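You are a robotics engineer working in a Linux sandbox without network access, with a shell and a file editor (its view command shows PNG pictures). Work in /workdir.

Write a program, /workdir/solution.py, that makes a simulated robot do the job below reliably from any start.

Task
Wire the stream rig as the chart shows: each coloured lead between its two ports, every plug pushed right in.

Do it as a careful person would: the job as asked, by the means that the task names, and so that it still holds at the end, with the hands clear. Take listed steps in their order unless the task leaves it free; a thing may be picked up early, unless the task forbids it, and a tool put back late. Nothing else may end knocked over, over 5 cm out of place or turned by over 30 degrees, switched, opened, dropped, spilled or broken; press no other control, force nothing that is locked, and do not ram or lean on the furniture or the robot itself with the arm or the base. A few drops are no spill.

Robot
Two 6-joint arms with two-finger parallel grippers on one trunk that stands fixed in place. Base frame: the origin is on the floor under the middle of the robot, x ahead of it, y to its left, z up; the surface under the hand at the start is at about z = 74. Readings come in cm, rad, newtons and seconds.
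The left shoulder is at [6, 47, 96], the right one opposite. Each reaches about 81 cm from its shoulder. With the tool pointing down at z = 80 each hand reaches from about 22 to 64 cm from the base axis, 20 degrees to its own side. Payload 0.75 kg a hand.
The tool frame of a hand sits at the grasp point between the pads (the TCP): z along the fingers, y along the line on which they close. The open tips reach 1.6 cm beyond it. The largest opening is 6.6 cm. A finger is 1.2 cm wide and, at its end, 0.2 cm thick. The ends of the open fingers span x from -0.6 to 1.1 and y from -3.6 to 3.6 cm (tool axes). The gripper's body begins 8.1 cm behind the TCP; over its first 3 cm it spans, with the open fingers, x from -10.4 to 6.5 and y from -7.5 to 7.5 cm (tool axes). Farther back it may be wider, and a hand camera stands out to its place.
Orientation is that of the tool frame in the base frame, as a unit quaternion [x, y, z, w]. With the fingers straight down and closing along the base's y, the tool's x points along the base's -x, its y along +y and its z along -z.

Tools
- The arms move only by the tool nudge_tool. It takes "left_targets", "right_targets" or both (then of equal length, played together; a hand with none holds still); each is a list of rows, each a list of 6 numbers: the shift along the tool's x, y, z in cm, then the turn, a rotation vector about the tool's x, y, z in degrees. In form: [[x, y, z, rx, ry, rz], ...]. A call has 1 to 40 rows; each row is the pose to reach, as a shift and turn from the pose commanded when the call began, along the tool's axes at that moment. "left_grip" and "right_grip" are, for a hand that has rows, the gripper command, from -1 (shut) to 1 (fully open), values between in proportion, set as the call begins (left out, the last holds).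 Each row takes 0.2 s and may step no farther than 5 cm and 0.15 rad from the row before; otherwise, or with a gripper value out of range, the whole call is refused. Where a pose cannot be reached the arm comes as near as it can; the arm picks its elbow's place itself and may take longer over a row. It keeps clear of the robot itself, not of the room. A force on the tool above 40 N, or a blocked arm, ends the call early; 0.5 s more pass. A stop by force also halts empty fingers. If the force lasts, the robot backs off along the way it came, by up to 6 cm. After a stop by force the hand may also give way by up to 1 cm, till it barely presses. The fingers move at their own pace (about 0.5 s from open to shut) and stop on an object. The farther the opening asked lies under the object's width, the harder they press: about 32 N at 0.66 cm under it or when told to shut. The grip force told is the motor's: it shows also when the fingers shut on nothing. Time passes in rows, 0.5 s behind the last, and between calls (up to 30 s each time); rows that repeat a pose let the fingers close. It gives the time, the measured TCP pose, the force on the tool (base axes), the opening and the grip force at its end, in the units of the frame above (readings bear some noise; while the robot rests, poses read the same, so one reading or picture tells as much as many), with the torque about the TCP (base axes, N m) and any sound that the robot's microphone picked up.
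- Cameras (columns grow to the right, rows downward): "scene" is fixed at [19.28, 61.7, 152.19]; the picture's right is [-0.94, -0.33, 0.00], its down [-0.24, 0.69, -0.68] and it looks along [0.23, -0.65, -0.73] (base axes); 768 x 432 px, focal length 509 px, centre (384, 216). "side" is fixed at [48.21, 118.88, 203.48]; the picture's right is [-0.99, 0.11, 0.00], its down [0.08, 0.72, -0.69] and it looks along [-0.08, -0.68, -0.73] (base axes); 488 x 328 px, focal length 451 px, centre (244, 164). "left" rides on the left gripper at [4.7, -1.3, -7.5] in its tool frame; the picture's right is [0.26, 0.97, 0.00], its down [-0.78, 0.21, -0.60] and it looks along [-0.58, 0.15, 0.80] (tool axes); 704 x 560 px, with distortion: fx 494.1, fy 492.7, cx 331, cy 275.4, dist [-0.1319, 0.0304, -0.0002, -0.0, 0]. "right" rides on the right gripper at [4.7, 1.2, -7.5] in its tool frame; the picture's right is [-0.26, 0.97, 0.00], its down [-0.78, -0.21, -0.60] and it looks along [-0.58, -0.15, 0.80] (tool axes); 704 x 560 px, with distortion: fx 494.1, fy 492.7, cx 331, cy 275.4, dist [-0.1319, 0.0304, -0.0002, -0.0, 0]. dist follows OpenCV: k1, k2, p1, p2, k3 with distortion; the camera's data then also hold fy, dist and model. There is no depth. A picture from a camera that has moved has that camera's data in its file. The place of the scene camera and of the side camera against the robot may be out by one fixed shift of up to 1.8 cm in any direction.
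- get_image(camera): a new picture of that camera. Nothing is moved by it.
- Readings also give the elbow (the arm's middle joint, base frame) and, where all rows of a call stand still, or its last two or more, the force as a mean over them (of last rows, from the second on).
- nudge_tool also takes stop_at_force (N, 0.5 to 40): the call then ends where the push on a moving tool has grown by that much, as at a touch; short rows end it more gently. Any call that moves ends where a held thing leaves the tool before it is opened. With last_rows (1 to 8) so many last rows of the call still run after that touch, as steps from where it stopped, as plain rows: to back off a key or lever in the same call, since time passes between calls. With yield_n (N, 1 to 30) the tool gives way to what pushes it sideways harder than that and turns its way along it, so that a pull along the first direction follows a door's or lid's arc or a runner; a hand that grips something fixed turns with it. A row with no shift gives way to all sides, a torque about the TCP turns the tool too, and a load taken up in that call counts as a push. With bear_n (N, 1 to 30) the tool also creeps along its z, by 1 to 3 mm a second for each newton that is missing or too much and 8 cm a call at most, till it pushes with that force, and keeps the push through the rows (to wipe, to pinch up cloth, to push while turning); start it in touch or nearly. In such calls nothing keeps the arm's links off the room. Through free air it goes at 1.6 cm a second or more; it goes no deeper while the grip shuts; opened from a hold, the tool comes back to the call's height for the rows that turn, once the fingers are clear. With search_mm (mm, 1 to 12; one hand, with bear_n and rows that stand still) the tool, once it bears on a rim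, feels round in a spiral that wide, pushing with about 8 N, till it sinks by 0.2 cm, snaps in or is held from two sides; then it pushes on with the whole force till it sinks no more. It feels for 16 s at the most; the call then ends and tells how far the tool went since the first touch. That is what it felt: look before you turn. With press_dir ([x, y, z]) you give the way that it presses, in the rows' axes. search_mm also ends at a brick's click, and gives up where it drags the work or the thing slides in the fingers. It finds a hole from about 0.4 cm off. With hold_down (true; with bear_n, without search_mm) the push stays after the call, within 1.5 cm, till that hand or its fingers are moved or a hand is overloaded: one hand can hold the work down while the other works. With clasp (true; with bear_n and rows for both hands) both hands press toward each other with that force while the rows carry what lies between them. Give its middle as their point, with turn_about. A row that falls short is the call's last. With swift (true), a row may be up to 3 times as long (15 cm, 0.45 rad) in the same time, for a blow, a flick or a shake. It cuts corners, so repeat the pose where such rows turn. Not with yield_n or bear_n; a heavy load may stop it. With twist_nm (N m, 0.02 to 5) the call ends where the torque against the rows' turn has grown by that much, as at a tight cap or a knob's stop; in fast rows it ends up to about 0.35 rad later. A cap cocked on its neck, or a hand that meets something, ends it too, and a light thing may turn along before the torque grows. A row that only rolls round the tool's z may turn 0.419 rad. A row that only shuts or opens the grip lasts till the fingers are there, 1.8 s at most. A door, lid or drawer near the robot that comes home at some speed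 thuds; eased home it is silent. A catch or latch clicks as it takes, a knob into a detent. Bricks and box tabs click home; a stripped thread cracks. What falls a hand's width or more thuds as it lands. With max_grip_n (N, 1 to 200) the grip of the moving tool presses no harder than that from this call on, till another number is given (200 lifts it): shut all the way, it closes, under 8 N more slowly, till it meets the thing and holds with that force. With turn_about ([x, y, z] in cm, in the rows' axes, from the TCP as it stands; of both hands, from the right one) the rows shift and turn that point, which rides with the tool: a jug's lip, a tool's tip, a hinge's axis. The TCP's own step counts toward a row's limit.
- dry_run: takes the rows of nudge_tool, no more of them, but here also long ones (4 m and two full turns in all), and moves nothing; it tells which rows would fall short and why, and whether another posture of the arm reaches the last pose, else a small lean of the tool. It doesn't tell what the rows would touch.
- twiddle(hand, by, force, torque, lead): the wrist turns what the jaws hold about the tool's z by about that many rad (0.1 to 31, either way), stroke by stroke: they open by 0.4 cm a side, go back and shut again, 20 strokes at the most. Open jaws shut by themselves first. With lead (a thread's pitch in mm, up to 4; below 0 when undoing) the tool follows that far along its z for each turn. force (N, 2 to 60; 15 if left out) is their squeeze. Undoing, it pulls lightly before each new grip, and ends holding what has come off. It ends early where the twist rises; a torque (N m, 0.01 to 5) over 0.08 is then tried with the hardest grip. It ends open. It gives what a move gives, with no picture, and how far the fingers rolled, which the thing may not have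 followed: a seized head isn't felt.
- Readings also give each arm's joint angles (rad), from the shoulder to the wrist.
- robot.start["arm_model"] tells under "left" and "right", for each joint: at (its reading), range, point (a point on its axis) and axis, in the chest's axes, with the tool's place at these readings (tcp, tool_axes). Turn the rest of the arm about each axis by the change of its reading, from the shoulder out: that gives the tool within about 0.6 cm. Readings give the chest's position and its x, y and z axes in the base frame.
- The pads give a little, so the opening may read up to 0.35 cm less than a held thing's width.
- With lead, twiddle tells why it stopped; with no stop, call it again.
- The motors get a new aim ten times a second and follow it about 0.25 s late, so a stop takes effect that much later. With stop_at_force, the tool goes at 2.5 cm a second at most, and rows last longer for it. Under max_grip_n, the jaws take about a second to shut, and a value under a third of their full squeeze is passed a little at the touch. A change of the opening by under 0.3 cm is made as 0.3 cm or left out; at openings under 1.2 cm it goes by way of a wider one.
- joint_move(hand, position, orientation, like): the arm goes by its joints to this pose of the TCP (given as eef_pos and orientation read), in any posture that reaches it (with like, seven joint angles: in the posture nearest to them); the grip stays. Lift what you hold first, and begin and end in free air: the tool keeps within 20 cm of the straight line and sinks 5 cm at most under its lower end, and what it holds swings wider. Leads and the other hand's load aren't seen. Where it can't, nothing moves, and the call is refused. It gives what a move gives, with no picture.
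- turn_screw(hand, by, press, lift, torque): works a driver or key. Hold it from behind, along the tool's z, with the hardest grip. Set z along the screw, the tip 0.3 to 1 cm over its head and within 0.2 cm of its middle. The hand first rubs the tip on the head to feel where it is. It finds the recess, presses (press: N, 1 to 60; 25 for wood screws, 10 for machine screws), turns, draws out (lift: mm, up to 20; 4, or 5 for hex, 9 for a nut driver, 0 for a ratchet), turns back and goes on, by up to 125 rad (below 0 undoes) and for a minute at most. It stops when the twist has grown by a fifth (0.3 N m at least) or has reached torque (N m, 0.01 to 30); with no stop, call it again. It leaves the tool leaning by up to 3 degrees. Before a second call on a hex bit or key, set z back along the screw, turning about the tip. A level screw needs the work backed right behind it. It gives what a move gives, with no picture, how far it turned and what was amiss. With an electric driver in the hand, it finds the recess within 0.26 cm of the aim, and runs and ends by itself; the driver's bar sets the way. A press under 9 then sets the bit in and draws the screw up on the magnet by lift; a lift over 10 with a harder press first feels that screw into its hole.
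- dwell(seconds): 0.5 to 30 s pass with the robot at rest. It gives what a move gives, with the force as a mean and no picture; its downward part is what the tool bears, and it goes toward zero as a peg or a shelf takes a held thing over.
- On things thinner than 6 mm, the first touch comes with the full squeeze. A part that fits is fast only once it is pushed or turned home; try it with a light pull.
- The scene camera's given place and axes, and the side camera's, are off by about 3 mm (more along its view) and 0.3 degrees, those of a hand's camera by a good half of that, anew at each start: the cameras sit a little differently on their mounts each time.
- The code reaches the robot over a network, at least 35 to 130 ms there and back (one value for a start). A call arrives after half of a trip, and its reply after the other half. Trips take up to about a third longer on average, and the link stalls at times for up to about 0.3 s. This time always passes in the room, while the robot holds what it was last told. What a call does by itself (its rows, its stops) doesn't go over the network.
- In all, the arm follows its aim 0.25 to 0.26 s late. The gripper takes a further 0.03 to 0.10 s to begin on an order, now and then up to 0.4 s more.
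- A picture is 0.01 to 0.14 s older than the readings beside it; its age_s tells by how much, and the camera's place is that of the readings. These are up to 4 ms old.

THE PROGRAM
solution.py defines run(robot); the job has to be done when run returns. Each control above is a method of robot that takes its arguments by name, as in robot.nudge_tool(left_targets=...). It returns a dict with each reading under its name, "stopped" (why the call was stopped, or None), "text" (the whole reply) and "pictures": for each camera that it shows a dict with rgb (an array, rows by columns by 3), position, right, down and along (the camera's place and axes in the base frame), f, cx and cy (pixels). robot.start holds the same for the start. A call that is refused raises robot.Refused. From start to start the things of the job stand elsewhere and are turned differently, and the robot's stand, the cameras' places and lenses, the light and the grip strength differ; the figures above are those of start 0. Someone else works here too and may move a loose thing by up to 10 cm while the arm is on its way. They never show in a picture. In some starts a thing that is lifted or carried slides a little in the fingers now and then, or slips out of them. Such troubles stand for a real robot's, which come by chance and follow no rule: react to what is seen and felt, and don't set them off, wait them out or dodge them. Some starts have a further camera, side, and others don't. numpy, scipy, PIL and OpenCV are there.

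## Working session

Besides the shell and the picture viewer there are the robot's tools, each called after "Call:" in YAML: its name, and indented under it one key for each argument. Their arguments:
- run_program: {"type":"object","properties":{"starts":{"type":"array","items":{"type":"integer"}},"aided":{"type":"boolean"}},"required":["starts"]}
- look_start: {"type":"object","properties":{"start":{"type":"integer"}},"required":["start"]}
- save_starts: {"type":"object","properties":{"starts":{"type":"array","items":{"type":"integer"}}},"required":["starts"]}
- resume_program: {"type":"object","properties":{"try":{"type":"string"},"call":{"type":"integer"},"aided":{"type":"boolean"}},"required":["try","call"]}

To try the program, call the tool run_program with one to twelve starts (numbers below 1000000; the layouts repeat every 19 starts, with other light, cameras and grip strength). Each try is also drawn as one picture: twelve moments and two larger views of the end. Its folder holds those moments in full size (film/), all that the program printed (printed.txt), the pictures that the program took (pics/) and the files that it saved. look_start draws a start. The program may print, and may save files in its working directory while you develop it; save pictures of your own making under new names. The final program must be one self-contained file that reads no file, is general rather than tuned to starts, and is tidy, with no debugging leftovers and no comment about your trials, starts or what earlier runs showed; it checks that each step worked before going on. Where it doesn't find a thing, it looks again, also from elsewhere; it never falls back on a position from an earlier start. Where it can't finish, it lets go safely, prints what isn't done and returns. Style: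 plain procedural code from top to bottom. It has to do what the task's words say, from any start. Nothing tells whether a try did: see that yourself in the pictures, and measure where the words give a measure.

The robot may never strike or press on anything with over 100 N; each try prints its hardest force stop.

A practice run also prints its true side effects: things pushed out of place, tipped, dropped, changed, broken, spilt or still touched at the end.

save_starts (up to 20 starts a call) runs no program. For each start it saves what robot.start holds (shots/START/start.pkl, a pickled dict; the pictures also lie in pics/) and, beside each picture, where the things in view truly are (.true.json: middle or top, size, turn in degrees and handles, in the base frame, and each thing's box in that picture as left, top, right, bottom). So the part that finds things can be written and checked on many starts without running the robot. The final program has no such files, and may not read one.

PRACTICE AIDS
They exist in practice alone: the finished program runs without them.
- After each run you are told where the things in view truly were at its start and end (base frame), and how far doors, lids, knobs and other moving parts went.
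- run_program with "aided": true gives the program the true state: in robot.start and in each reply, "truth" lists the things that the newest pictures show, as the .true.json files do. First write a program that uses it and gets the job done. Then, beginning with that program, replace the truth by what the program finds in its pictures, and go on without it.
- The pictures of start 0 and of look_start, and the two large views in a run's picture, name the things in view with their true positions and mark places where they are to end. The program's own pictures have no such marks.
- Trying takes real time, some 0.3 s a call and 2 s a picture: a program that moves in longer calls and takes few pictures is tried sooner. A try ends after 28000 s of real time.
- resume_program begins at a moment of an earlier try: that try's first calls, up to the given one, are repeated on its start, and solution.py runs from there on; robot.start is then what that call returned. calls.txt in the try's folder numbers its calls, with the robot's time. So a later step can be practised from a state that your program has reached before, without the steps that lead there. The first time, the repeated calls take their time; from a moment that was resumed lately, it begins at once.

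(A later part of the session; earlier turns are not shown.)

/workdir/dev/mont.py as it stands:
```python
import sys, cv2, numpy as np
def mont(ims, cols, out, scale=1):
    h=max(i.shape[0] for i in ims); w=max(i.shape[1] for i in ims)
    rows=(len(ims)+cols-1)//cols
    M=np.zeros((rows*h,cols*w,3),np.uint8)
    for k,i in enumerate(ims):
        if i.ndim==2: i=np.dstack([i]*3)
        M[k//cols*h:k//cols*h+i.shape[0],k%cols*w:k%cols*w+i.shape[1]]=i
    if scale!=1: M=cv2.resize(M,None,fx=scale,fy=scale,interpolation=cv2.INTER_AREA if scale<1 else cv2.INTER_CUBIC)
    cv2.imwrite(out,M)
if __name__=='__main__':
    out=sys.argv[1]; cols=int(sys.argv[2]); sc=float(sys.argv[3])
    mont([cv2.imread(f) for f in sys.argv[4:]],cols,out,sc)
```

View /workdir/view/a.png

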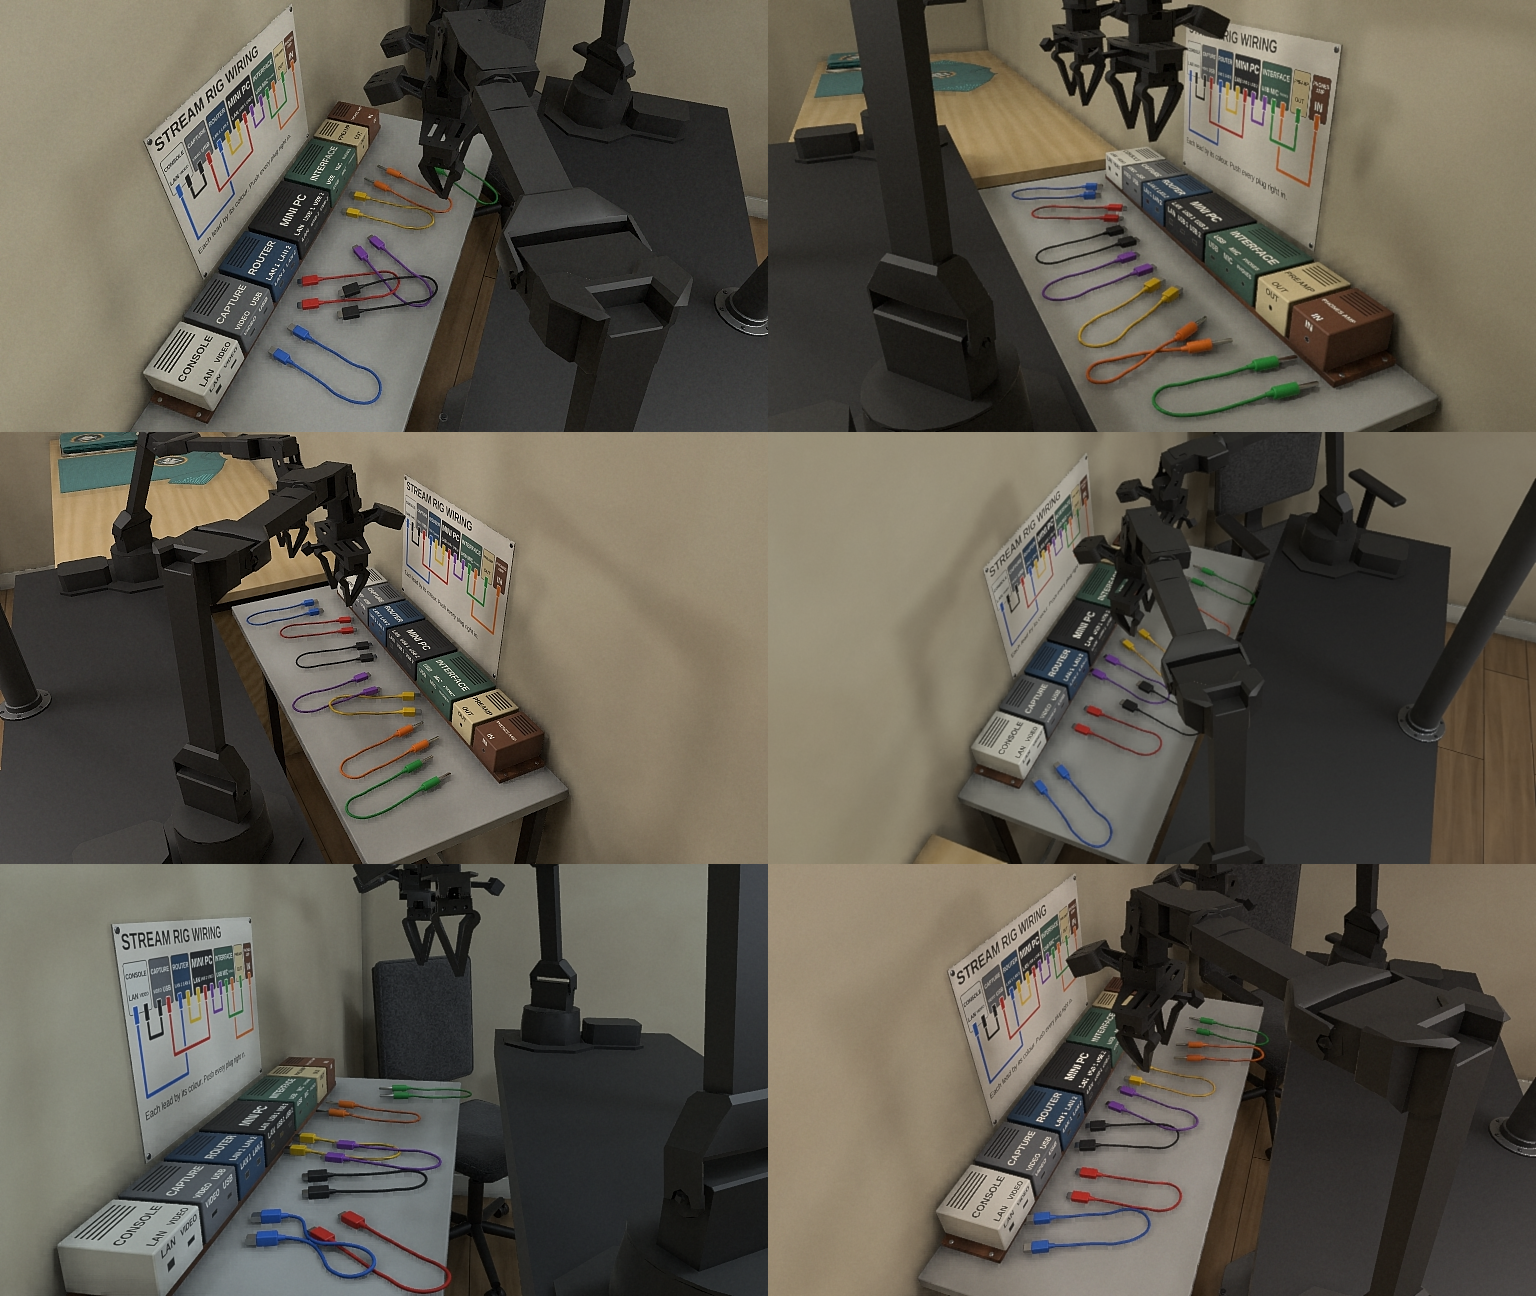

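View /workdir/view/b.png

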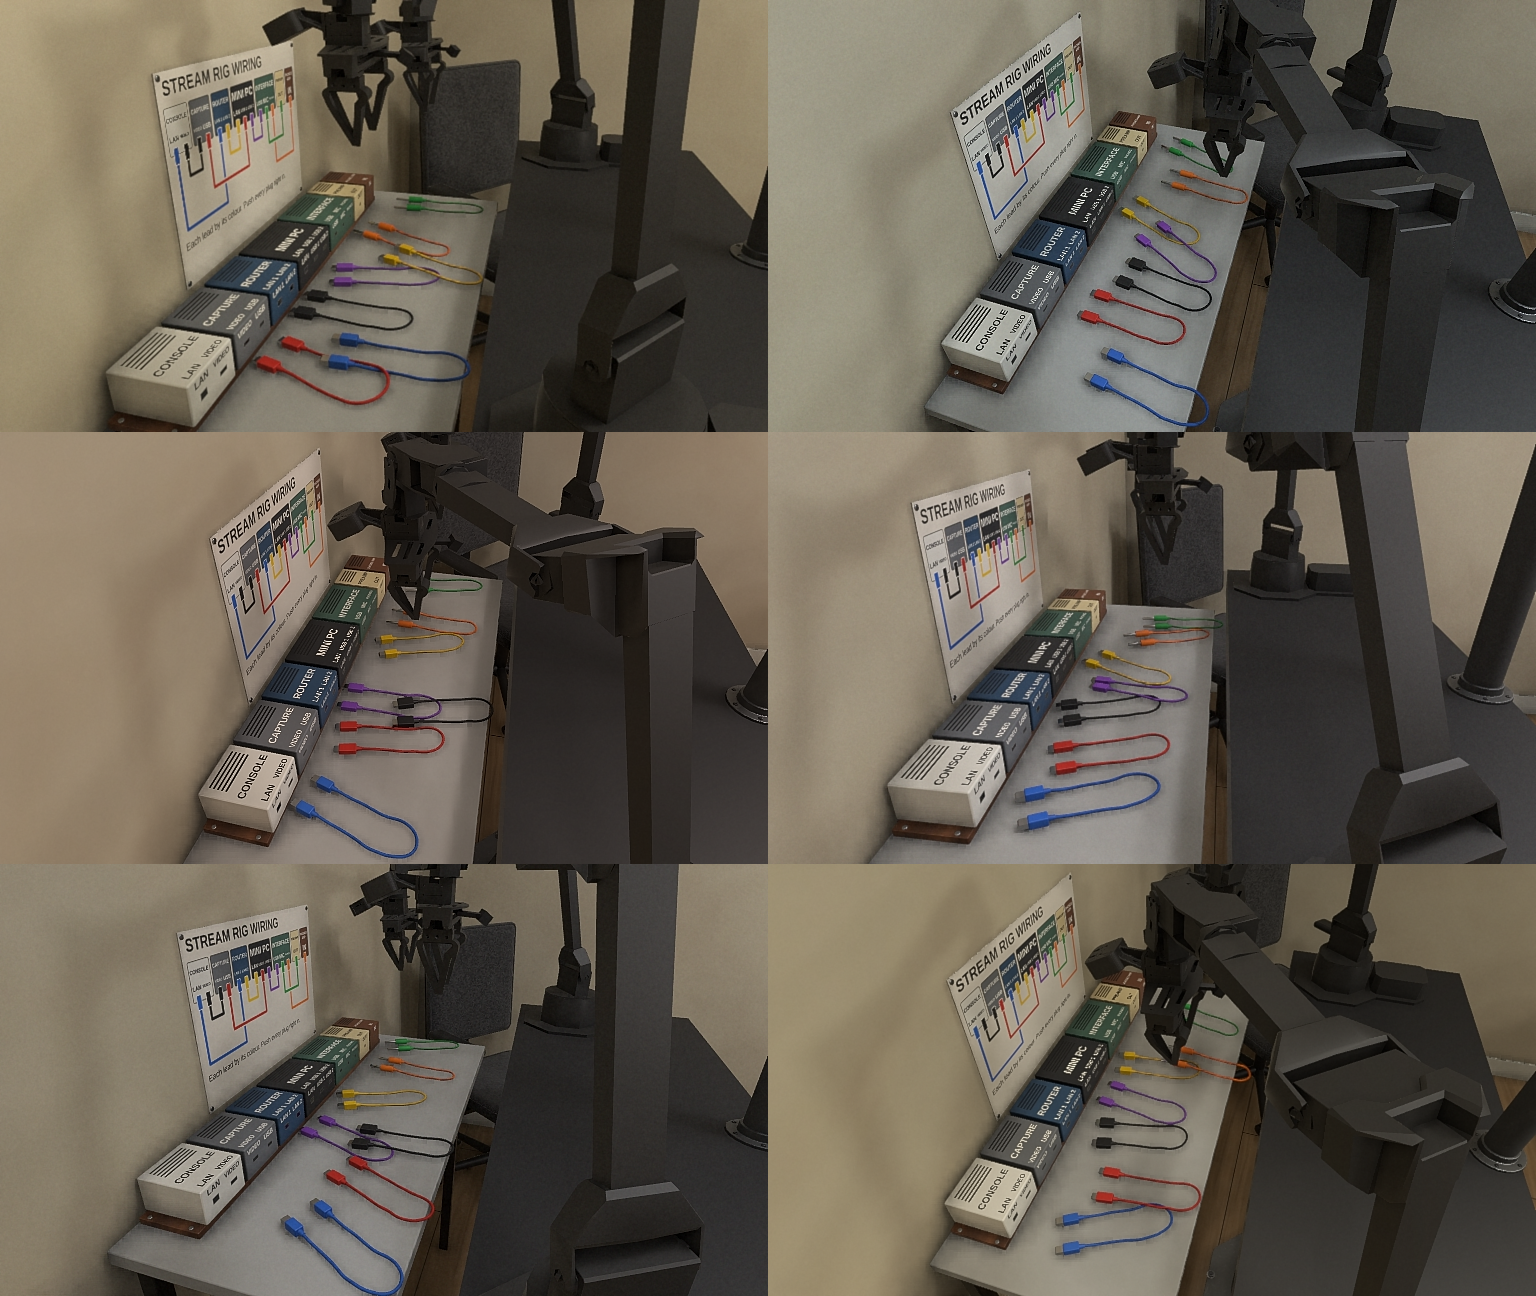

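View /workdir/view/c.png

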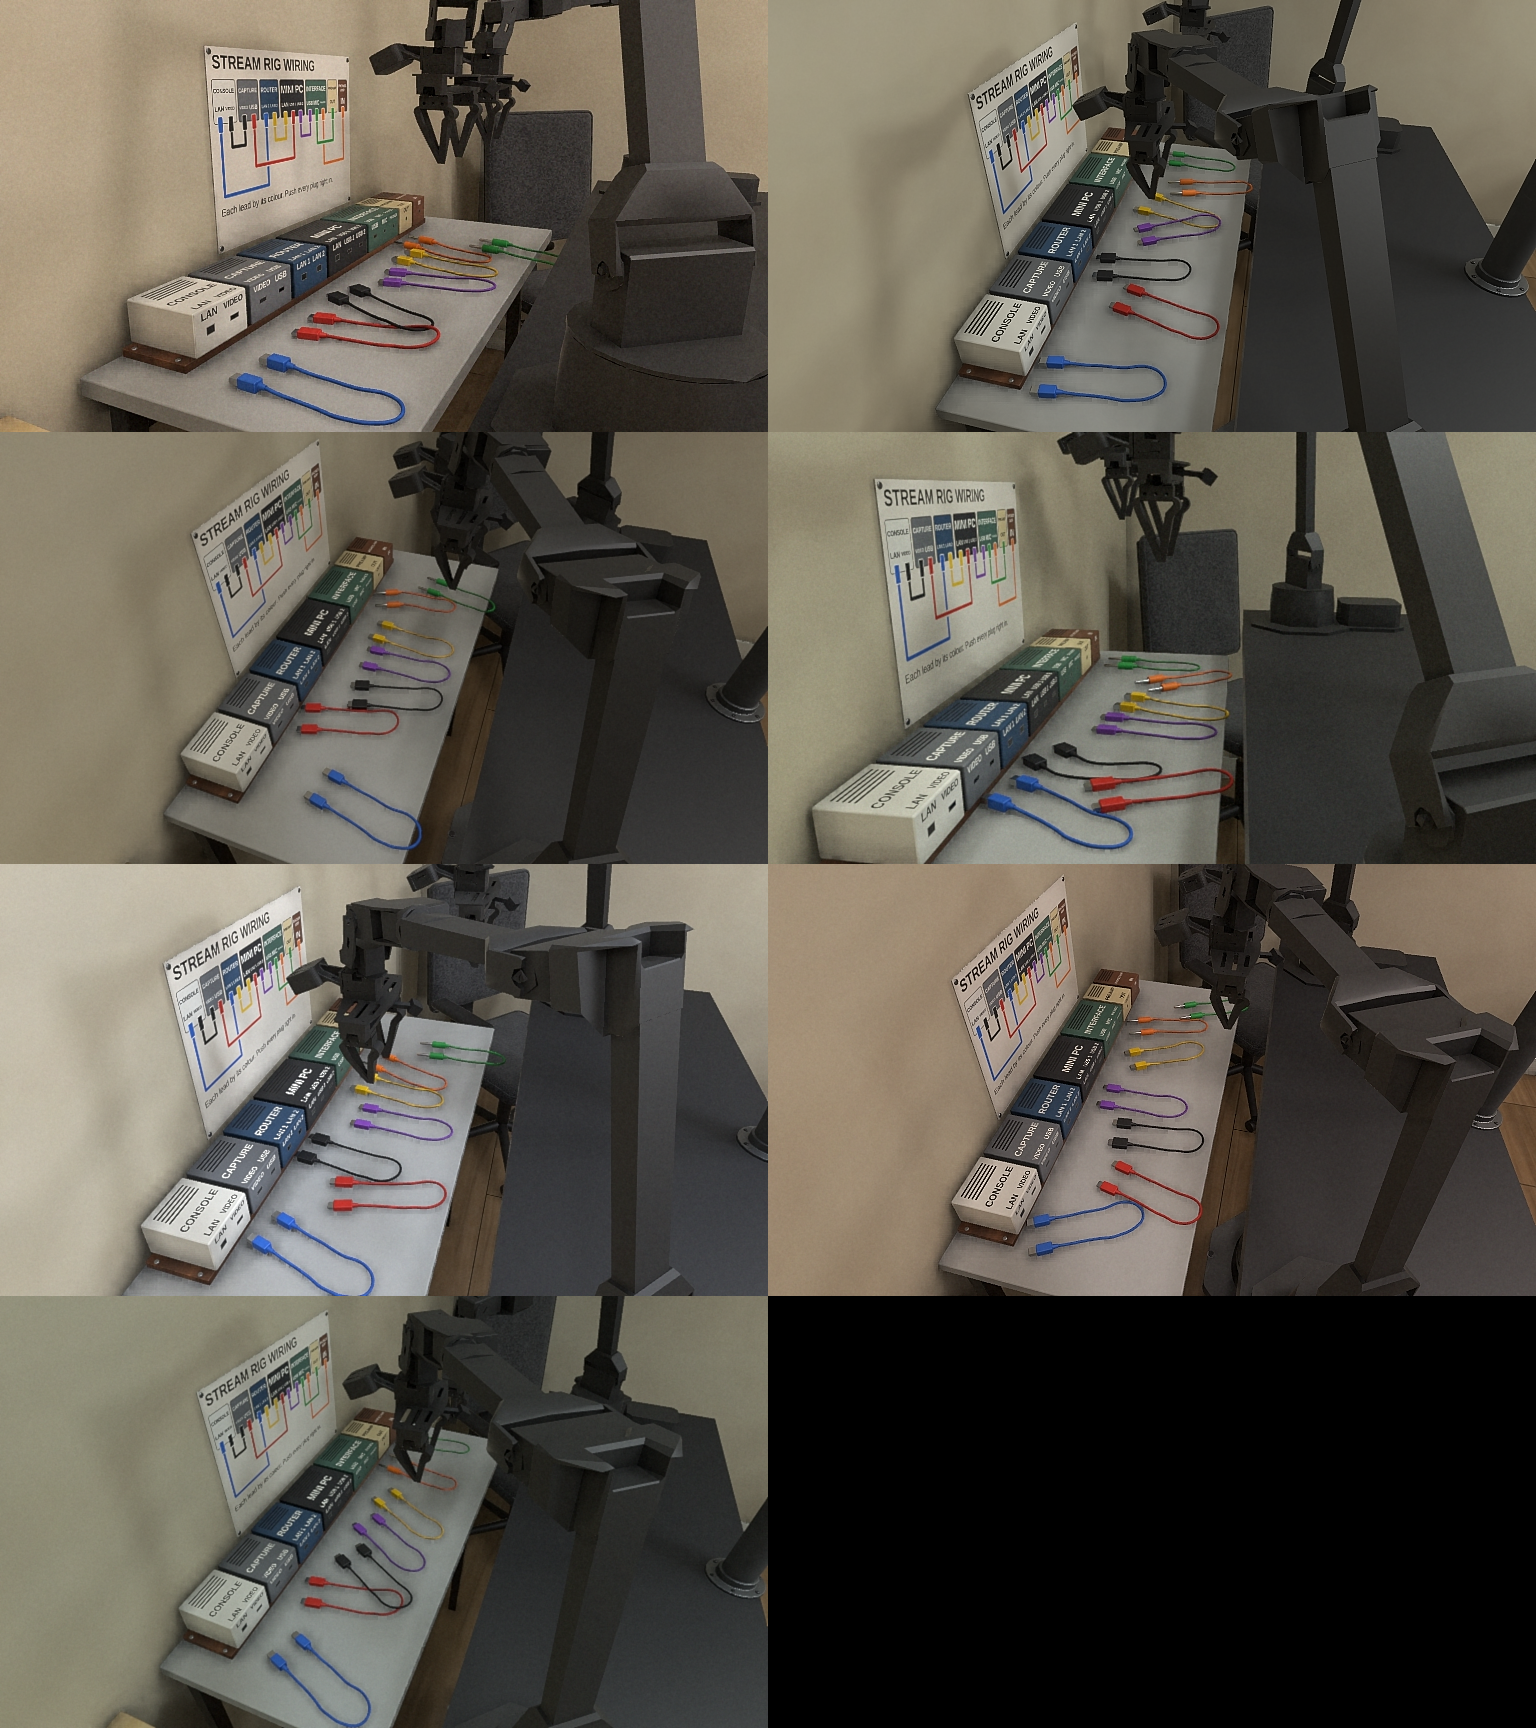

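```bash
cd /workdir; python3 dev/mont.py view/a.png 2 1 shots/{1,4,12}/pics/000_{right,left}.png
python3 - <<'E'
import json,pickle,glob
for s in range(19):
    st=pickle.load(open(f'shots/{s}/start.pkl','rb'))
    print('==',s,st['left_eef_pos'],st['right_eef_pos'],st['chest position'],[ (c,p['rgb'].shape,round(p['f'])) for c,p in st['pictures'].items()], st['pictures']['scene']['position'])
    seen={}
    for f in glob.glob(f'shots/{s}/pics/*.true.json'):
        for t in json.load(open(f))['things']:
            seen[(t['name'],tuple(t['centre']))]=t
    for k,t in seen.items():
        if 'lead' not in k[0]: print('   ',k,t.get('size'),t.get('yaw'),t.get('tilt'),t.get('foot_top_z'))
E
```

```text
== 0 [27.32, 9.36, 106.56] [32.84, -12.85, 100.52] [-0.03, -0.0, 96.01] [('scene', (432, 768, 3), 509), ('right', (560, 704, 3), 494), ('left', (560, 704, 3), 494), ('side', (328, 488, 3), 451)] [ 19.28  61.7  152.19]
    ('blue plug', (48.5, 27.7, 74.7)) [1.5, 1.4, 4.8] -102.0 90 [74.0, 75.4]
    ('blue plug', (47.5, 22.6, 74.7)) [1.5, 1.4, 4.8] -102.0 90 [74.0, 75.4]
    ('red plug', (48.3, 16.6, 74.5)) [1.7, 1.1, 4.8] -61.0 90 [74.0, 75.1]
    ('red plug', (50.5, 11.9, 74.5)) [1.7, 1.1, 4.8] -60.0 90 [74.0, 75.1]
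    ('black plug', (40.7, 15.9, 74.6)) [2.1, 1.2, 4.8] -58.0 90 [74.0, 75.2]
    ('black plug', (42.4, 11.4, 74.7)) [2.1, 1.2, 4.8] -51.0 86 [73.9, 75.5]
    ('purple plug', (43.9, 2.6, 74.6)) [1.7, 1.1, 4.8] -126.0 87 [74.0, 75.3]
    ('purple plug', (41.9, -1.0, 74.6)) [1.7, 1.1, 4.8] -119.0 89 [74.0, 75.2]
    ('yellow plug', (49.6, -7.0, 74.7)) [1.5, 1.4, 4.8] -87.0 90 [74.0, 75.4]
    ('yellow plug', (49.9, -12.1, 74.7)) [1.5, 1.4, 4.8] -87.0 90 [74.0, 75.4]
== 1 [35.02, 3.72, 101.67] [34.66, -23.36, 103.03] [0.01, -0.02, 95.99] [('scene', (432, 768, 3), 570), ('right', (560, 704, 3), 494), ('left', (560, 704, 3), 494), ('side', (328, 488, 3), 451)] [  5.7  -87.76 121.94]
    ('blue plug', (44.0, 26.2, 74.7)) [1.5, 1.4, 4.8] -114.0 90 [74.0, 75.4]
    ('blue plug', (41.9, 21.4, 74.7)) [1.5, 1.4, 4.8] -114.0 90 [74.0, 75.4]
    ('red plug', (44.5, 13.5, 74.5)) [1.7, 1.1, 4.8] -120.0 90 [74.0, 75.1]
    ('red plug', (41.9, 9.0, 74.5)) [1.7, 1.1, 4.8] -120.0 90 [74.0, 75.1]
    ('black plug', (40.4, 3.3, 74.6)) [2.1, 1.2, 4.8] -86.0 90 [74.0, 75.2]
    ('black plug', (40.8, -1.9, 74.6)) [2.1, 1.2, 4.8] -86.0 90 [74.0, 75.2]
    ('purple plug', (38.5, -7.1, 74.5)) [1.7, 1.1, 4.8] -81.0 90 [74.0, 75.1]
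    ('purple plug', (39.4, -12.3, 74.5)) [1.7, 1.1, 4.8] -81.0 90 [74.0, 75.1]
    ('yellow plug', (38.7, -17.5, 74.7)) [1.5, 1.4, 4.8] -67.0 90 [74.0, 75.4]
    ('yellow plug', (40.1, -21.1, 74.7)) [1.5, 1.4, 4.8] -63.0 90 [74.0, 75.4]
== 2 [34.63, 6.5, 102.11] [35.61, -21.81, 105.54] [-0.01, 0.01, 96.01] [('scene', (432, 768, 3), 594), ('right', (560, 704, 3), 494), ('left', (560, 704, 3), 494), ('side', (328, 488, 3), 361)] [   2.61 -106.19  154.19]
    ('blue plug', (45.0, 28.6, 74.7)) [1.5, 1.4, 4.8] -95.0 90 [74.0, 75.4]
    ('blue plug', (44.6, 23.4, 74.7)) [1.5, 1.4, 4.8] -95.0 90 [74.0, 75.4]
    ('red plug', (50.3, 16.5, 74.5)) [1.7, 1.1, 4.8] -106.0 90 [74.0, 75.1]
    ('red plug', (48.9, 11.5, 74.5)) [1.7, 1.1, 4.8] -106.0 90 [74.0, 75.1]
    ('black plug', (49.5, 3.5, 74.6)) [2.1, 1.2, 4.8] -103.0 90 [74.0, 75.2]
    ('black plug', (48.4, -1.6, 74.6)) [2.1, 1.2, 4.8] -103.0 90 [74.0, 75.2]
    ('purple plug', (44.1, -8.0, 74.5)) [1.7, 1.1, 4.8] -84.0 90 [74.0, 75.1]
    ('purple plug', (43.9, -13.6, 74.8)) [1.7, 1.1, 4.8] -90.0 90 [74.0, 75.5]
    ('yellow plug', (50.7, -18.8, 74.7)) [1.5, 1.4, 4.8] -117.0 90 [74.0, 75.4]
    ('yellow plug', (48.4, -23.5, 74.7)) [1.5, 1.4, 4.8] -117.0 90 [74.0, 75.4]
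== 3 [32.61, 13.56, 105.92] [37.85, -17.35, 98.47] [0.01, 0.01, 95.99] [('scene', (432, 768, 3), 594), ('right', (560, 704, 3), 494), ('left', (560, 704, 3), 494), ('side', (328, 488, 3), 451)] [  3.07  81.43 177.47]
    ('blue plug', (45.3, 34.6, 74.7)) [1.5, 1.4, 4.8] -118.0 90 [74.0, 75.4]
    ('blue plug', (42.8, 30.0, 74.7)) [1.5, 1.4, 4.8] -118.0 90 [74.0, 75.4]
    ('red plug', (43.5, 19.4, 74.5)) [1.7, 1.1, 4.8] -94.0 90 [74.0, 75.1]
    ('red plug', (43.1, 14.2, 74.5)) [1.7, 1.1, 4.8] -94.0 90 [74.0, 75.1]
    ('black plug', (36.5, 10.1, 74.6)) [2.1, 1.2, 4.8] -100.0 90 [74.0, 75.2]
    ('black plug', (35.1, 4.1, 74.7)) [2.1, 1.2, 4.8] -105.0 87 [74.0, 75.4]
    ('purple plug', (46.5, 4.3, 74.5)) [1.7, 1.1, 4.8] -102.0 90 [74.0, 75.1]
    ('purple plug', (45.4, -0.8, 74.5)) [1.7, 1.1, 4.8] -102.0 90 [74.0, 75.1]
    ('yellow plug', (43.8, -6.4, 74.7)) [1.5, 1.4, 4.8] -116.0 90 [74.0, 75.4]
    ('yellow plug', (41.6, -11.1, 74.7)) [1.5, 1.4, 4.8] -116.0 90 [74.0, 75.4]
== 4 [26.19, 12.25, 107.02] [32.68, -13.23, 105.86] [-0.01, 0.02, 95.99] [('scene', (432, 768, 3), 565), ('right', (560, 704, 3), 494), ('left', (560, 704, 3), 494), ('side', (328, 488, 3), 344)] [ 24.31  83.77 112.7 ]
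    ('blue plug', (47.6, 26.3, 74.7)) [1.5, 1.4, 4.8] -75.0 90 [74.0, 75.4]
    ('blue plug', (48.9, 21.3, 74.7)) [1.5, 1.4, 4.8] -76.0 90 [74.0, 75.4]
    ('red plug', (40.9, 24.6, 74.5)) [1.7, 1.1, 4.8] -125.0 90 [74.0, 75.1]
    ('red plug', (37.9, 20.3, 74.5)) [1.7, 1.1, 4.8] -125.0 90 [74.0, 75.1]
    ('black plug', (44.3, 13.8, 74.6)) [2.1, 1.2, 4.8] -73.0 90 [74.0, 75.2]
    ('black plug', (45.8, 8.8, 74.6)) [2.1, 1.2, 4.8] -73.0 90 [74.0, 75.2]
    ('purple plug', (44.8, 2.0, 74.5)) [1.7, 1.1, 4.8] -95.0 90 [74.0, 75.1]
    ('purple plug', (44.1, -3.2, 74.6)) [1.7, 1.1, 4.8] -96.0 89 [74.0, 75.2]
    ('yellow plug', (51.6, 0.4, 74.7)) [1.5, 1.4, 4.8] -91.0 90 [74.0, 75.4]
    ('yellow plug', (51.5, -4.8, 74.7)) [1.5, 1.4, 4.8] -91.0 90 [74.0, 75.4]
== 5 [36.7, 19.89, 103.17] [33.45, -11.06, 104.12] [0.0, 0.0, 95.99] [('scene', (432, 768, 3), 497), ('right', (560, 704, 3), 494), ('left', (560, 704, 3), 494), ('side', (328, 488, 3), 451)] [ 20.29  71.85 143.14]
    ('blue plug', (49.5, 37.4, 74.7)) [1.5, 1.4, 4.8] -66.0 90 [74.0, 75.4]
    ('blue plug', (51.6, 32.6, 74.7)) [1.5, 1.4, 4.8] -66.0 90 [74.0, 75.4]
    ('red plug', (47.2, 26.8, 74.5)) [1.7, 1.1, 4.8] -82.0 90 [74.0, 75.1]
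    ('red plug', (47.8, 21.6, 74.5)) [1.7, 1.1, 4.8] -83.0 90 [74.0, 75.1]
    ('black plug', (50.6, 15.6, 74.6)) [2.1, 1.2, 4.8] -70.0 90 [74.0, 75.2]
    ('black plug', (50.7, 10.3, 74.6)) [2.1, 1.2, 4.8] -68.0 89 [74.0, 75.2]
    ('purple plug', (49.2, 4.2, 74.5)) [1.7, 1.1, 4.8] -101.0 90 [74.0, 75.1]
    ('purple plug', (48.5, -1.0, 74.5)) [1.7, 1.1, 4.8] -99.0 90 [74.0, 75.1]
    ('yellow plug', (48.2, -4.6, 74.7)) [1.5, 1.4, 4.8] -91.0 90 [74.0, 75.4]
    ('yellow plug', (48.1, -9.8, 74.7)) [1.5, 1.4, 4.8] -91.0 90 [74.0, 75.4]
== 6 [35.66, 21.79, 105.25] [33.5, -10.95, 102.63] [-0.01, 0.0, 96.01] [('scene', (432, 768, 3), 556), ('right', (560, 704, 3), 494), ('left', (560, 704, 3), 494), ('side', (328, 488, 3), 451)] [ 15.18  85.52 120.97]
    ('blue plug', (37.2, 28.8, 74.7)) [1.5, 1.4, 4.8] -88.0 90 [74.0, 75.4]
    ('blue plug', (37.4, 23.6, 74.7)) [1.5, 1.4, 4.8] -88.0 90 [74.0, 75.4]
    ('red plug', (46.0, 31.4, 74.5)) [1.7, 1.1, 4.8] -104.0 90 [74.0, 75.1]
    ('red plug', (44.7, 26.3, 74.5)) [1.7, 1.1, 4.8] -104.0 90 [74.0, 75.1]
    ('black plug', (46.1, 18.4, 74.6)) [2.1, 1.2, 4.8] -91.0 90 [74.0, 75.2]
    ('black plug', (46.0, 13.2, 74.6)) [2.1, 1.2, 4.8] -91.0 90 [74.0, 75.2]
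    ('purple plug', (43.5, 7.6, 74.5)) [1.7, 1.1, 4.8] -75.0 90 [74.0, 75.1]
    ('purple plug', (44.8, 2.6, 74.5)) [1.7, 1.1, 4.8] -75.0 90 [74.0, 75.1]
    ('yellow plug', (37.6, -2.1, 74.7)) [1.5, 1.4, 4.8] -108.0 87 [73.9, 75.6]
    ('yellow plug', (35.8, -7.0, 74.7)) [1.5, 1.4, 4.8] -112.0 90 [74.0, 75.4]
== 7 [28.05, 6.61, 105.79] [30.69, -17.4, 111.05] [0.0, -0.01, 96.01] [('scene', (432, 768, 3), 473), ('right', (560, 704, 3), 494), ('left', (560, 704, 3), 494), ('side', (328, 488, 3), 306)] [ 19.76  63.66 143.79]
    ('blue plug', (40.5, 30.0, 74.7)) [1.5, 1.4, 4.8] -98.0 90 [74.0, 75.4]
    ('blue plug', (39.8, 24.8, 74.7)) [1.5, 1.4, 4.8] -98.0 90 [74.0, 75.4]
    ('red plug', (46.9, 18.9, 74.5)) [1.7, 1.1, 4.8] -93.0 90 [74.0, 75.1]
    ('red plug', (46.6, 13.7, 74.5)) [1.7, 1.1, 4.8] -93.0 90 [74.0, 75.1]
    ('black plug', (43.9, 9.5, 74.6)) [2.1, 1.2, 4.8] -98.0 90 [74.0, 75.2]
    ('black plug', (43.2, 4.3, 74.6)) [2.1, 1.2, 4.8] -98.0 90 [74.0, 75.2]
    ('purple plug', (44.2, -2.4, 74.5)) [1.7, 1.1, 4.8] -118.0 90 [74.0, 75.1]
    ('purple plug', (41.3, -7.6, 74.6)) [1.7, 1.1, 4.8] -122.0 87 [74.0, 75.3]
    ('yellow plug', (50.4, -9.3, 74.7)) [1.5, 1.4, 4.8] -111.0 90 [74.0, 75.4]
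    ('yellow plug', (48.7, -14.2, 74.7)) [1.5, 1.4, 4.8] -110.0 90 [74.0, 75.4]
== 8 [34.1, 8.89, 101.21] [35.1, -22.58, 103.3] [0.02, 0.01, 95.99] [('scene', (432, 768, 3), 493), ('right', (560, 704, 3), 494), ('left', (560, 704, 3), 494), ('side', (328, 488, 3), 351)] [ 24.09  69.29 138.72]
    ('blue plug', (46.1, 29.6, 74.7)) [1.5, 1.4, 4.8] -106.0 90 [74.0, 75.4]
    ('blue plug', (44.7, 24.6, 74.7)) [1.5, 1.4, 4.8] -106.0 90 [74.0, 75.4]
    ('red plug', (43.3, 16.7, 74.5)) [1.7, 1.1, 4.8] -75.0 90 [74.0, 75.1]
    ('red plug', (44.6, 11.7, 74.5)) [1.7, 1.1, 4.8] -75.0 90 [74.0, 75.1]
    ('black plug', (34.9, 8.2, 74.6)) [2.1, 1.2, 4.8] -72.0 90 [74.0, 75.2]
    ('black plug', (35.9, 3.5, 74.7)) [2.1, 1.2, 4.8] -70.0 87 [74.0, 75.4]
    ('purple plug', (46.0, 6.7, 74.5)) [1.7, 1.1, 4.8] -87.0 90 [74.0, 75.1]
    ('purple plug', (46.2, 1.5, 74.5)) [1.7, 1.1, 4.8] -87.0 90 [74.0, 75.1]
    ('yellow plug', (42.2, -10.3, 74.7)) [1.5, 1.4, 4.8] -66.0 90 [74.0, 75.4]
    ('yellow plug', (44.3, -15.1, 74.7)) [1.5, 1.4, 4.8] -66.0 90 [74.0, 75.4]
== 9 [28.47, 4.38, 105.23] [34.47, -23.57, 104.0] [0.01, -0.01, 96.0] [('scene', (432, 768, 3), 490), ('right', (560, 704, 3), 494), ('left', (560, 704, 3), 494), ('side', (328, 488, 3), 340)] [ 21.51  72.04 121.4 ]
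    ('blue plug', (41.9, 27.1, 74.7)) [1.5, 1.4, 4.8] -65.0 90 [74.0, 75.4]
    ('blue plug', (44.1, 22.4, 74.7)) [1.5, 1.4, 4.8] -65.0 90 [74.0, 75.4]
    ('red plug', (41.2, 16.2, 74.5)) [1.7, 1.1, 4.8] -68.0 90 [74.0, 75.1]
    ('red plug', (43.1, 11.4, 74.5)) [1.7, 1.1, 4.8] -68.0 90 [74.0, 75.1]
    ('black plug', (43.8, 4.0, 74.6)) [2.1, 1.2, 4.8] -67.0 90 [74.0, 75.2]
    ('black plug', (45.7, -0.8, 74.6)) [2.1, 1.2, 4.8] -71.0 90 [74.0, 75.2]
    ('purple plug', (41.4, -7.5, 74.6)) [1.7, 1.1, 4.8] -103.0 88 [74.0, 75.2]
    ('purple plug', (41.6, -10.3, 74.5)) [1.7, 1.1, 4.8] -95.0 90 [74.0, 75.1]
    ('yellow plug', (45.5, -16.8, 74.7)) [1.5, 1.4, 4.8] -113.0 90 [74.0, 75.4]
    ('yellow plug', (43.1, -21.4, 74.7)) [1.5, 1.4, 4.8] -114.0 90 [74.0, 75.4]
== 10 [27.33, 9.33, 106.48] [43.32, -27.22, 100.56] [0.0, 0.01, 95.98] [('scene', (432, 768, 3), 474), ('right', (560, 704, 3), 494), ('left', (560, 704, 3), 494), ('side', (328, 488, 3), 451)] [ 15.35  75.05 121.43]
    ('blue plug', (42.6, 30.6, 74.7)) [1.5, 1.4, 4.8] -117.0 90 [74.0, 75.4]
    ('blue plug', (40.2, 26.0, 74.7)) [1.5, 1.4, 4.8] -117.0 90 [74.0, 75.4]
    ('red plug', (41.4, 18.3, 74.5)) [1.7, 1.1, 4.8] -113.0 90 [74.0, 75.1]
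    ('red plug', (39.3, 13.6, 74.5)) [1.7, 1.1, 4.8] -113.0 90 [74.0, 75.1]
    ('black plug', (40.9, 8.0, 74.7)) [2.1, 1.2, 4.8] -86.0 87 [74.0, 75.4]
    ('black plug', (41.2, 2.8, 74.6)) [2.1, 1.2, 4.8] -86.0 90 [74.0, 75.2]
    ('purple plug', (51.5, 7.3, 74.5)) [1.7, 1.1, 4.8] -107.0 90 [74.0, 75.1]
    ('purple plug', (50.0, 2.3, 74.5)) [1.7, 1.1, 4.8] -107.0 90 [74.0, 75.1]
    ('yellow plug', (48.2, -4.7, 74.7)) [1.5, 1.4, 4.8] -64.0 90 [74.0, 75.4]
    ('yellow plug', (50.5, -9.3, 74.7)) [1.5, 1.4, 4.8] -64.0 90 [74.0, 75.4]
== 11 [32.4, 14.0, 106.1] [31.75, -15.42, 104.08] [0.01, 0.01, 96.01] [('scene', (432, 768, 3), 464), ('right', (560, 704, 3), 494), ('left', (560, 704, 3), 494), ('side', (328, 488, 3), 313)] [ 20.48  63.54 146.45]
    ('blue plug', (43.9, 33.2, 74.7)) [1.5, 1.4, 4.8] -62.0 90 [74.0, 75.4]
    ('blue plug', (46.1, 28.5, 74.7)) [1.5, 1.4, 4.8] -61.0 90 [74.0, 75.4]
    ('red plug', (42.0, 22.7, 74.6)) [1.7, 1.1, 4.8] -83.0 88 [74.0, 75.2]
    ('red plug', (42.7, 17.4, 74.5)) [1.7, 1.1, 4.8] -85.0 90 [74.0, 75.1]
    ('black plug', (46.5, 11.3, 74.6)) [2.1, 1.2, 4.8] -76.0 90 [74.0, 75.2]
    ('black plug', (47.8, 6.3, 74.6)) [2.1, 1.2, 4.8] -76.0 90 [74.0, 75.2]
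    ('purple plug', (50.0, 0.8, 74.5)) [1.7, 1.1, 4.8] -97.0 90 [74.0, 75.1]
    ('purple plug', (49.4, -4.4, 74.5)) [1.7, 1.1, 4.8] -97.0 90 [74.0, 75.1]
    ('yellow plug', (49.5, -9.5, 74.7)) [1.5, 1.4, 4.8] -80.0 90 [74.0, 75.4]
    ('yellow plug', (50.4, -14.6, 74.7)) [1.5, 1.4, 4.8] -80.0 90 [74.0, 75.4]
== 12 [32.75, 13.01, 98.49] [32.86, -12.81, 98.46] [-0.01, 0.0, 96.02] [('scene', (432, 768, 3), 563), ('right', (560, 704, 3), 494), ('left', (560, 704, 3), 494), ('side', (328, 488, 3), 451)] [  9.49  86.08 106.64]
    ('blue plug', (45.6, 40.7, 74.7)) [1.5, 1.4, 4.8] -92.0 90 [74.0, 75.4]
    ('blue plug', (45.4, 35.5, 74.7)) [1.5, 1.4, 4.8] -92.0 90 [74.0, 75.4]
    ('red plug', (46.2, 27.0, 74.5)) [1.7, 1.1, 4.8] -79.0 90 [74.0, 75.1]
    ('red plug', (46.9, 21.9, 74.5)) [1.7, 1.1, 4.8] -78.0 90 [74.0, 75.1]
    ('black plug', (48.8, 14.6, 74.6)) [2.1, 1.2, 4.8] -113.0 90 [74.0, 75.2]
    ('black plug', (47.2, 10.3, 74.6)) [2.1, 1.2, 4.8] -112.0 90 [74.0, 75.2]
    ('purple plug', (44.1, 4.5, 74.5)) [1.7, 1.1, 4.8] -77.0 90 [74.0, 75.1]
    ('purple plug', (45.3, -0.6, 74.5)) [1.7, 1.1, 4.8] -77.0 90 [74.0, 75.1]
    ('yellow plug', (46.7, -6.5, 74.7)) [1.5, 1.4, 4.8] -95.0 90 [74.0, 75.4]
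    ('yellow plug', (46.2, -11.7, 74.7)) [1.5, 1.4, 4.8] -95.0 90 [74.0, 75.4]
== 13 [34.57, 6.58, 98.34] [34.12, -30.36, 102.73] [-0.01, 0.02, 96.0] [('scene', (432, 768, 3), 479), ('right', (560, 704, 3), 494), ('left', (560, 704, 3), 494), ('side', (328, 488, 3), 355)] [ 20.61  69.48 135.18]
    ('blue plug', (45.0, 31.0, 74.7)) [1.5, 1.4, 4.8] -80.0 90 [74.0, 75.4]
    ('blue plug', (45.9, 25.9, 74.7)) [1.5, 1.4, 4.8] -80.0 90 [74.0, 75.4]
    ('red plug', (38.9, 12.5, 74.5)) [1.7, 1.1, 4.8] -103.0 90 [74.0, 75.1]
    ('red plug', (37.7, 7.4, 74.5)) [1.7, 1.1, 4.8] -103.0 90 [74.0, 75.1]
    ('black plug', (44.4, 5.0, 74.6)) [2.1, 1.2, 4.8] -79.0 90 [74.0, 75.2]
    ('black plug', (45.4, -0.1, 74.6)) [2.1, 1.2, 4.8] -79.0 90 [74.0, 75.2]
    ('purple plug', (38.8, -7.4, 74.5)) [1.7, 1.1, 4.8] -59.0 90 [74.0, 75.1]
    ('purple plug', (40.9, -11.6, 74.6)) [1.7, 1.1, 4.8] -57.0 89 [74.0, 75.2]
    ('yellow plug', (42.6, -17.7, 74.7)) [1.5, 1.4, 4.8] -96.0 90 [74.0, 75.4]
    ('yellow plug', (41.0, -24.0, 74.7)) [1.5, 1.4, 4.8] -104.0 90 [74.0, 75.4]
== 14 [27.16, 9.95, 106.38] [33.7, -10.29, 102.66] [0.01, -0.0, 96.0] [('scene', (432, 768, 3), 466), ('right', (560, 704, 3), 494), ('left', (560, 704, 3), 494), ('side', (328, 488, 3), 368)] [ 18.41  69.63 144.07]
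    ('blue plug', (41.8, 36.7, 74.7)) [1.5, 1.4, 4.8] -101.0 90 [74.0, 75.4]
    ('blue plug', (40.9, 31.6, 74.7)) [1.5, 1.4, 4.8] -101.0 90 [74.0, 75.4]
    ('red plug', (49.7, 23.8, 74.5)) [1.7, 1.1, 4.8] -72.0 90 [74.0, 75.1]
    ('red plug', (51.3, 18.9, 74.5)) [1.7, 1.1, 4.8] -72.0 90 [74.0, 75.1]
    ('black plug', (43.1, 15.1, 74.6)) [2.1, 1.2, 4.8] -74.0 90 [74.0, 75.2]
    ('black plug', (44.5, 10.1, 74.6)) [2.1, 1.2, 4.8] -74.0 90 [74.0, 75.2]
    ('purple plug', (45.0, 4.4, 74.5)) [1.7, 1.1, 4.8] -87.0 90 [74.0, 75.1]
    ('purple plug', (45.3, -0.8, 74.5)) [1.7, 1.1, 4.8] -87.0 90 [74.0, 75.1]
    ('yellow plug', (46.5, -4.5, 74.7)) [1.5, 1.4, 4.8] -93.0 90 [74.0, 75.4]
    ('yellow plug', (46.2, -9.7, 74.7)) [1.5, 1.4, 4.8] -93.0 90 [74.0, 75.4]
== 15 [28.66, 3.05, 103.76] [40.22, -32.07, 107.11] [-0.0, 0.01, 96.0] [('scene', (432, 768, 3), 581), ('right', (560, 704, 3), 494), ('left', (560, 704, 3), 494), ('side', (328, 488, 3), 403)] [ 19.86  75.07 110.18]
    ('blue plug', (46.6, 16.0, 74.7)) [1.5, 1.4, 4.8] -109.0 90 [74.0, 75.4]
    ('blue plug', (44.9, 11.1, 74.7)) [1.5, 1.4, 4.8] -109.0 90 [74.0, 75.4]
    ('red plug', (33.1, 14.3, 74.5)) [1.7, 1.1, 4.8] -65.0 90 [74.0, 75.1]
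    ('red plug', (35.3, 9.6, 74.5)) [1.7, 1.1, 4.8] -65.0 90 [74.0, 75.1]
    ('black plug', (45.9, 5.0, 74.6)) [2.1, 1.2, 4.8] -126.0 90 [74.0, 75.2]
    ('black plug', (42.8, 0.8, 74.6)) [2.1, 1.2, 4.8] -126.0 90 [74.0, 75.2]
    ('purple plug', (38.6, -7.4, 74.5)) [1.7, 1.1, 4.8] -92.0 90 [74.0, 75.1]
    ('purple plug', (38.4, -12.6, 74.5)) [1.7, 1.1, 4.8] -92.0 90 [74.0, 75.1]
    ('yellow plug', (37.2, -17.0, 74.7)) [1.5, 1.4, 4.8] -100.0 90 [74.0, 75.4]
    ('yellow plug', (36.3, -22.1, 74.7)) [1.5, 1.4, 4.8] -100.0 90 [74.0, 75.4]
== 16 [38.14, 16.89, 98.47] [27.85, -7.62, 106.49] [0.01, -0.0, 96.01] [('scene', (432, 768, 3), 511), ('right', (560, 704, 3), 494), ('left', (560, 704, 3), 494), ('side', (328, 488, 3), 451)] [ 18.83  75.21 135.8 ]
    ('blue plug', (50.4, 33.6, 74.7)) [1.5, 1.4, 4.8] -106.0 90 [74.0, 75.4]
    ('blue plug', (48.9, 28.6, 74.7)) [1.5, 1.4, 4.8] -106.0 90 [74.0, 75.4]
    ('red plug', (41.6, 23.0, 74.5)) [1.7, 1.1, 4.8] -72.0 90 [74.0, 75.1]
    ('red plug', (43.2, 18.2, 74.5)) [1.7, 1.1, 4.8] -77.0 90 [74.0, 75.1]
    ('black plug', (51.4, 14.6, 74.6)) [2.1, 1.2, 4.8] -95.0 90 [74.0, 75.2]
    ('black plug', (51.0, 9.5, 74.6)) [2.1, 1.2, 4.8] -95.0 90 [74.0, 75.2]
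    ('purple plug', (45.1, 3.0, 74.5)) [1.7, 1.1, 4.8] -89.0 90 [74.0, 75.1]
    ('purple plug', (45.2, -2.2, 74.5)) [1.7, 1.1, 4.8] -89.0 90 [74.0, 75.1]
    ('yellow plug', (49.0, -7.5, 74.7)) [1.5, 1.4, 4.8] -95.0 90 [74.0, 75.4]
    ('yellow plug', (48.6, -12.7, 74.7)) [1.5, 1.4, 4.8] -95.0 90 [74.0, 75.4]
== 17 [26.12, 12.48, 106.97] [27.27, -9.49, 105.66] [-0.01, -0.01, 96.01] [('scene', (432, 768, 3), 468), ('right', (560, 704, 3), 494), ('left', (560, 704, 3), 494), ('side', (328, 488, 3), 326)] [ 23.33  71.96 146.75]
    ('blue plug', (48.9, 40.8, 74.7)) [1.5, 1.4, 4.8] -61.0 90 [74.0, 75.4]
    ('blue plug', (51.4, 36.2, 74.7)) [1.5, 1.4, 4.8] -61.0 90 [74.0, 75.4]
    ('red plug', (42.1, 27.0, 74.5)) [1.7, 1.1, 4.8] -102.0 90 [74.0, 75.1]
    ('red plug', (40.9, 22.0, 74.5)) [1.7, 1.1, 4.8] -104.0 90 [74.0, 75.1]
    ('black plug', (43.2, 16.6, 74.6)) [2.1, 1.2, 4.8] -83.0 90 [74.0, 75.2]
    ('black plug', (43.9, 11.4, 74.6)) [2.1, 1.2, 4.8] -83.0 90 [74.0, 75.2]
    ('purple plug', (48.9, 7.3, 74.5)) [1.7, 1.1, 4.8] -87.0 90 [74.0, 75.1]
    ('purple plug', (49.2, 2.1, 74.5)) [1.7, 1.1, 4.8] -87.0 90 [74.0, 75.1]
    ('yellow plug', (45.5, -6.4, 74.7)) [1.5, 1.4, 4.8] -59.0 90 [74.0, 75.4]
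    ('yellow plug', (48.2, -10.8, 74.7)) [1.5, 1.4, 4.8] -59.0 90 [74.0, 75.4]
== 18 [31.74, 15.43, 103.54] [32.86, -12.68, 98.48] [-0.0, 0.01, 96.0] [('scene', (432, 768, 3), 467), ('right', (560, 704, 3), 494), ('left', (560, 704, 3), 494), ('side', (328, 488, 3), 451)] [ 14.73  72.05 142.81]
    ('blue plug', (46.6, 38.9, 74.7)) [1.5, 1.4, 4.8] -110.0 90 [74.0, 75.4]
    ('blue plug', (44.8, 34.1, 74.7)) [1.5, 1.4, 4.8] -110.0 90 [74.0, 75.4]
    ('red plug', (47.1, 25.9, 74.5)) [1.7, 1.1, 4.8] -80.0 90 [74.0, 75.1]
    ('red plug', (49.0, 21.1, 74.5)) [1.7, 1.1, 4.8] -78.0 90 [74.0, 75.1]
    ('black plug', (46.6, 14.5, 74.6)) [2.1, 1.2, 4.8] -119.0 89 [74.0, 75.3]
    ('black plug', (44.0, 10.0, 74.6)) [2.1, 1.2, 4.8] -119.0 90 [74.0, 75.2]
    ('purple plug', (47.5, 4.3, 74.5)) [1.7, 1.1, 4.8] -119.0 90 [74.0, 75.1]
    ('purple plug', (45.0, -0.2, 74.5)) [1.7, 1.1, 4.8] -119.0 90 [74.0, 75.1]
    ('yellow plug', (47.1, -5.5, 74.7)) [1.5, 1.4, 4.8] -117.0 90 [74.0, 75.4]
    ('yellow plug', (44.8, -10.1, 74.7)) [1.5, 1.4, 4.8] -117.0 90 [74.0, 75.4]
```

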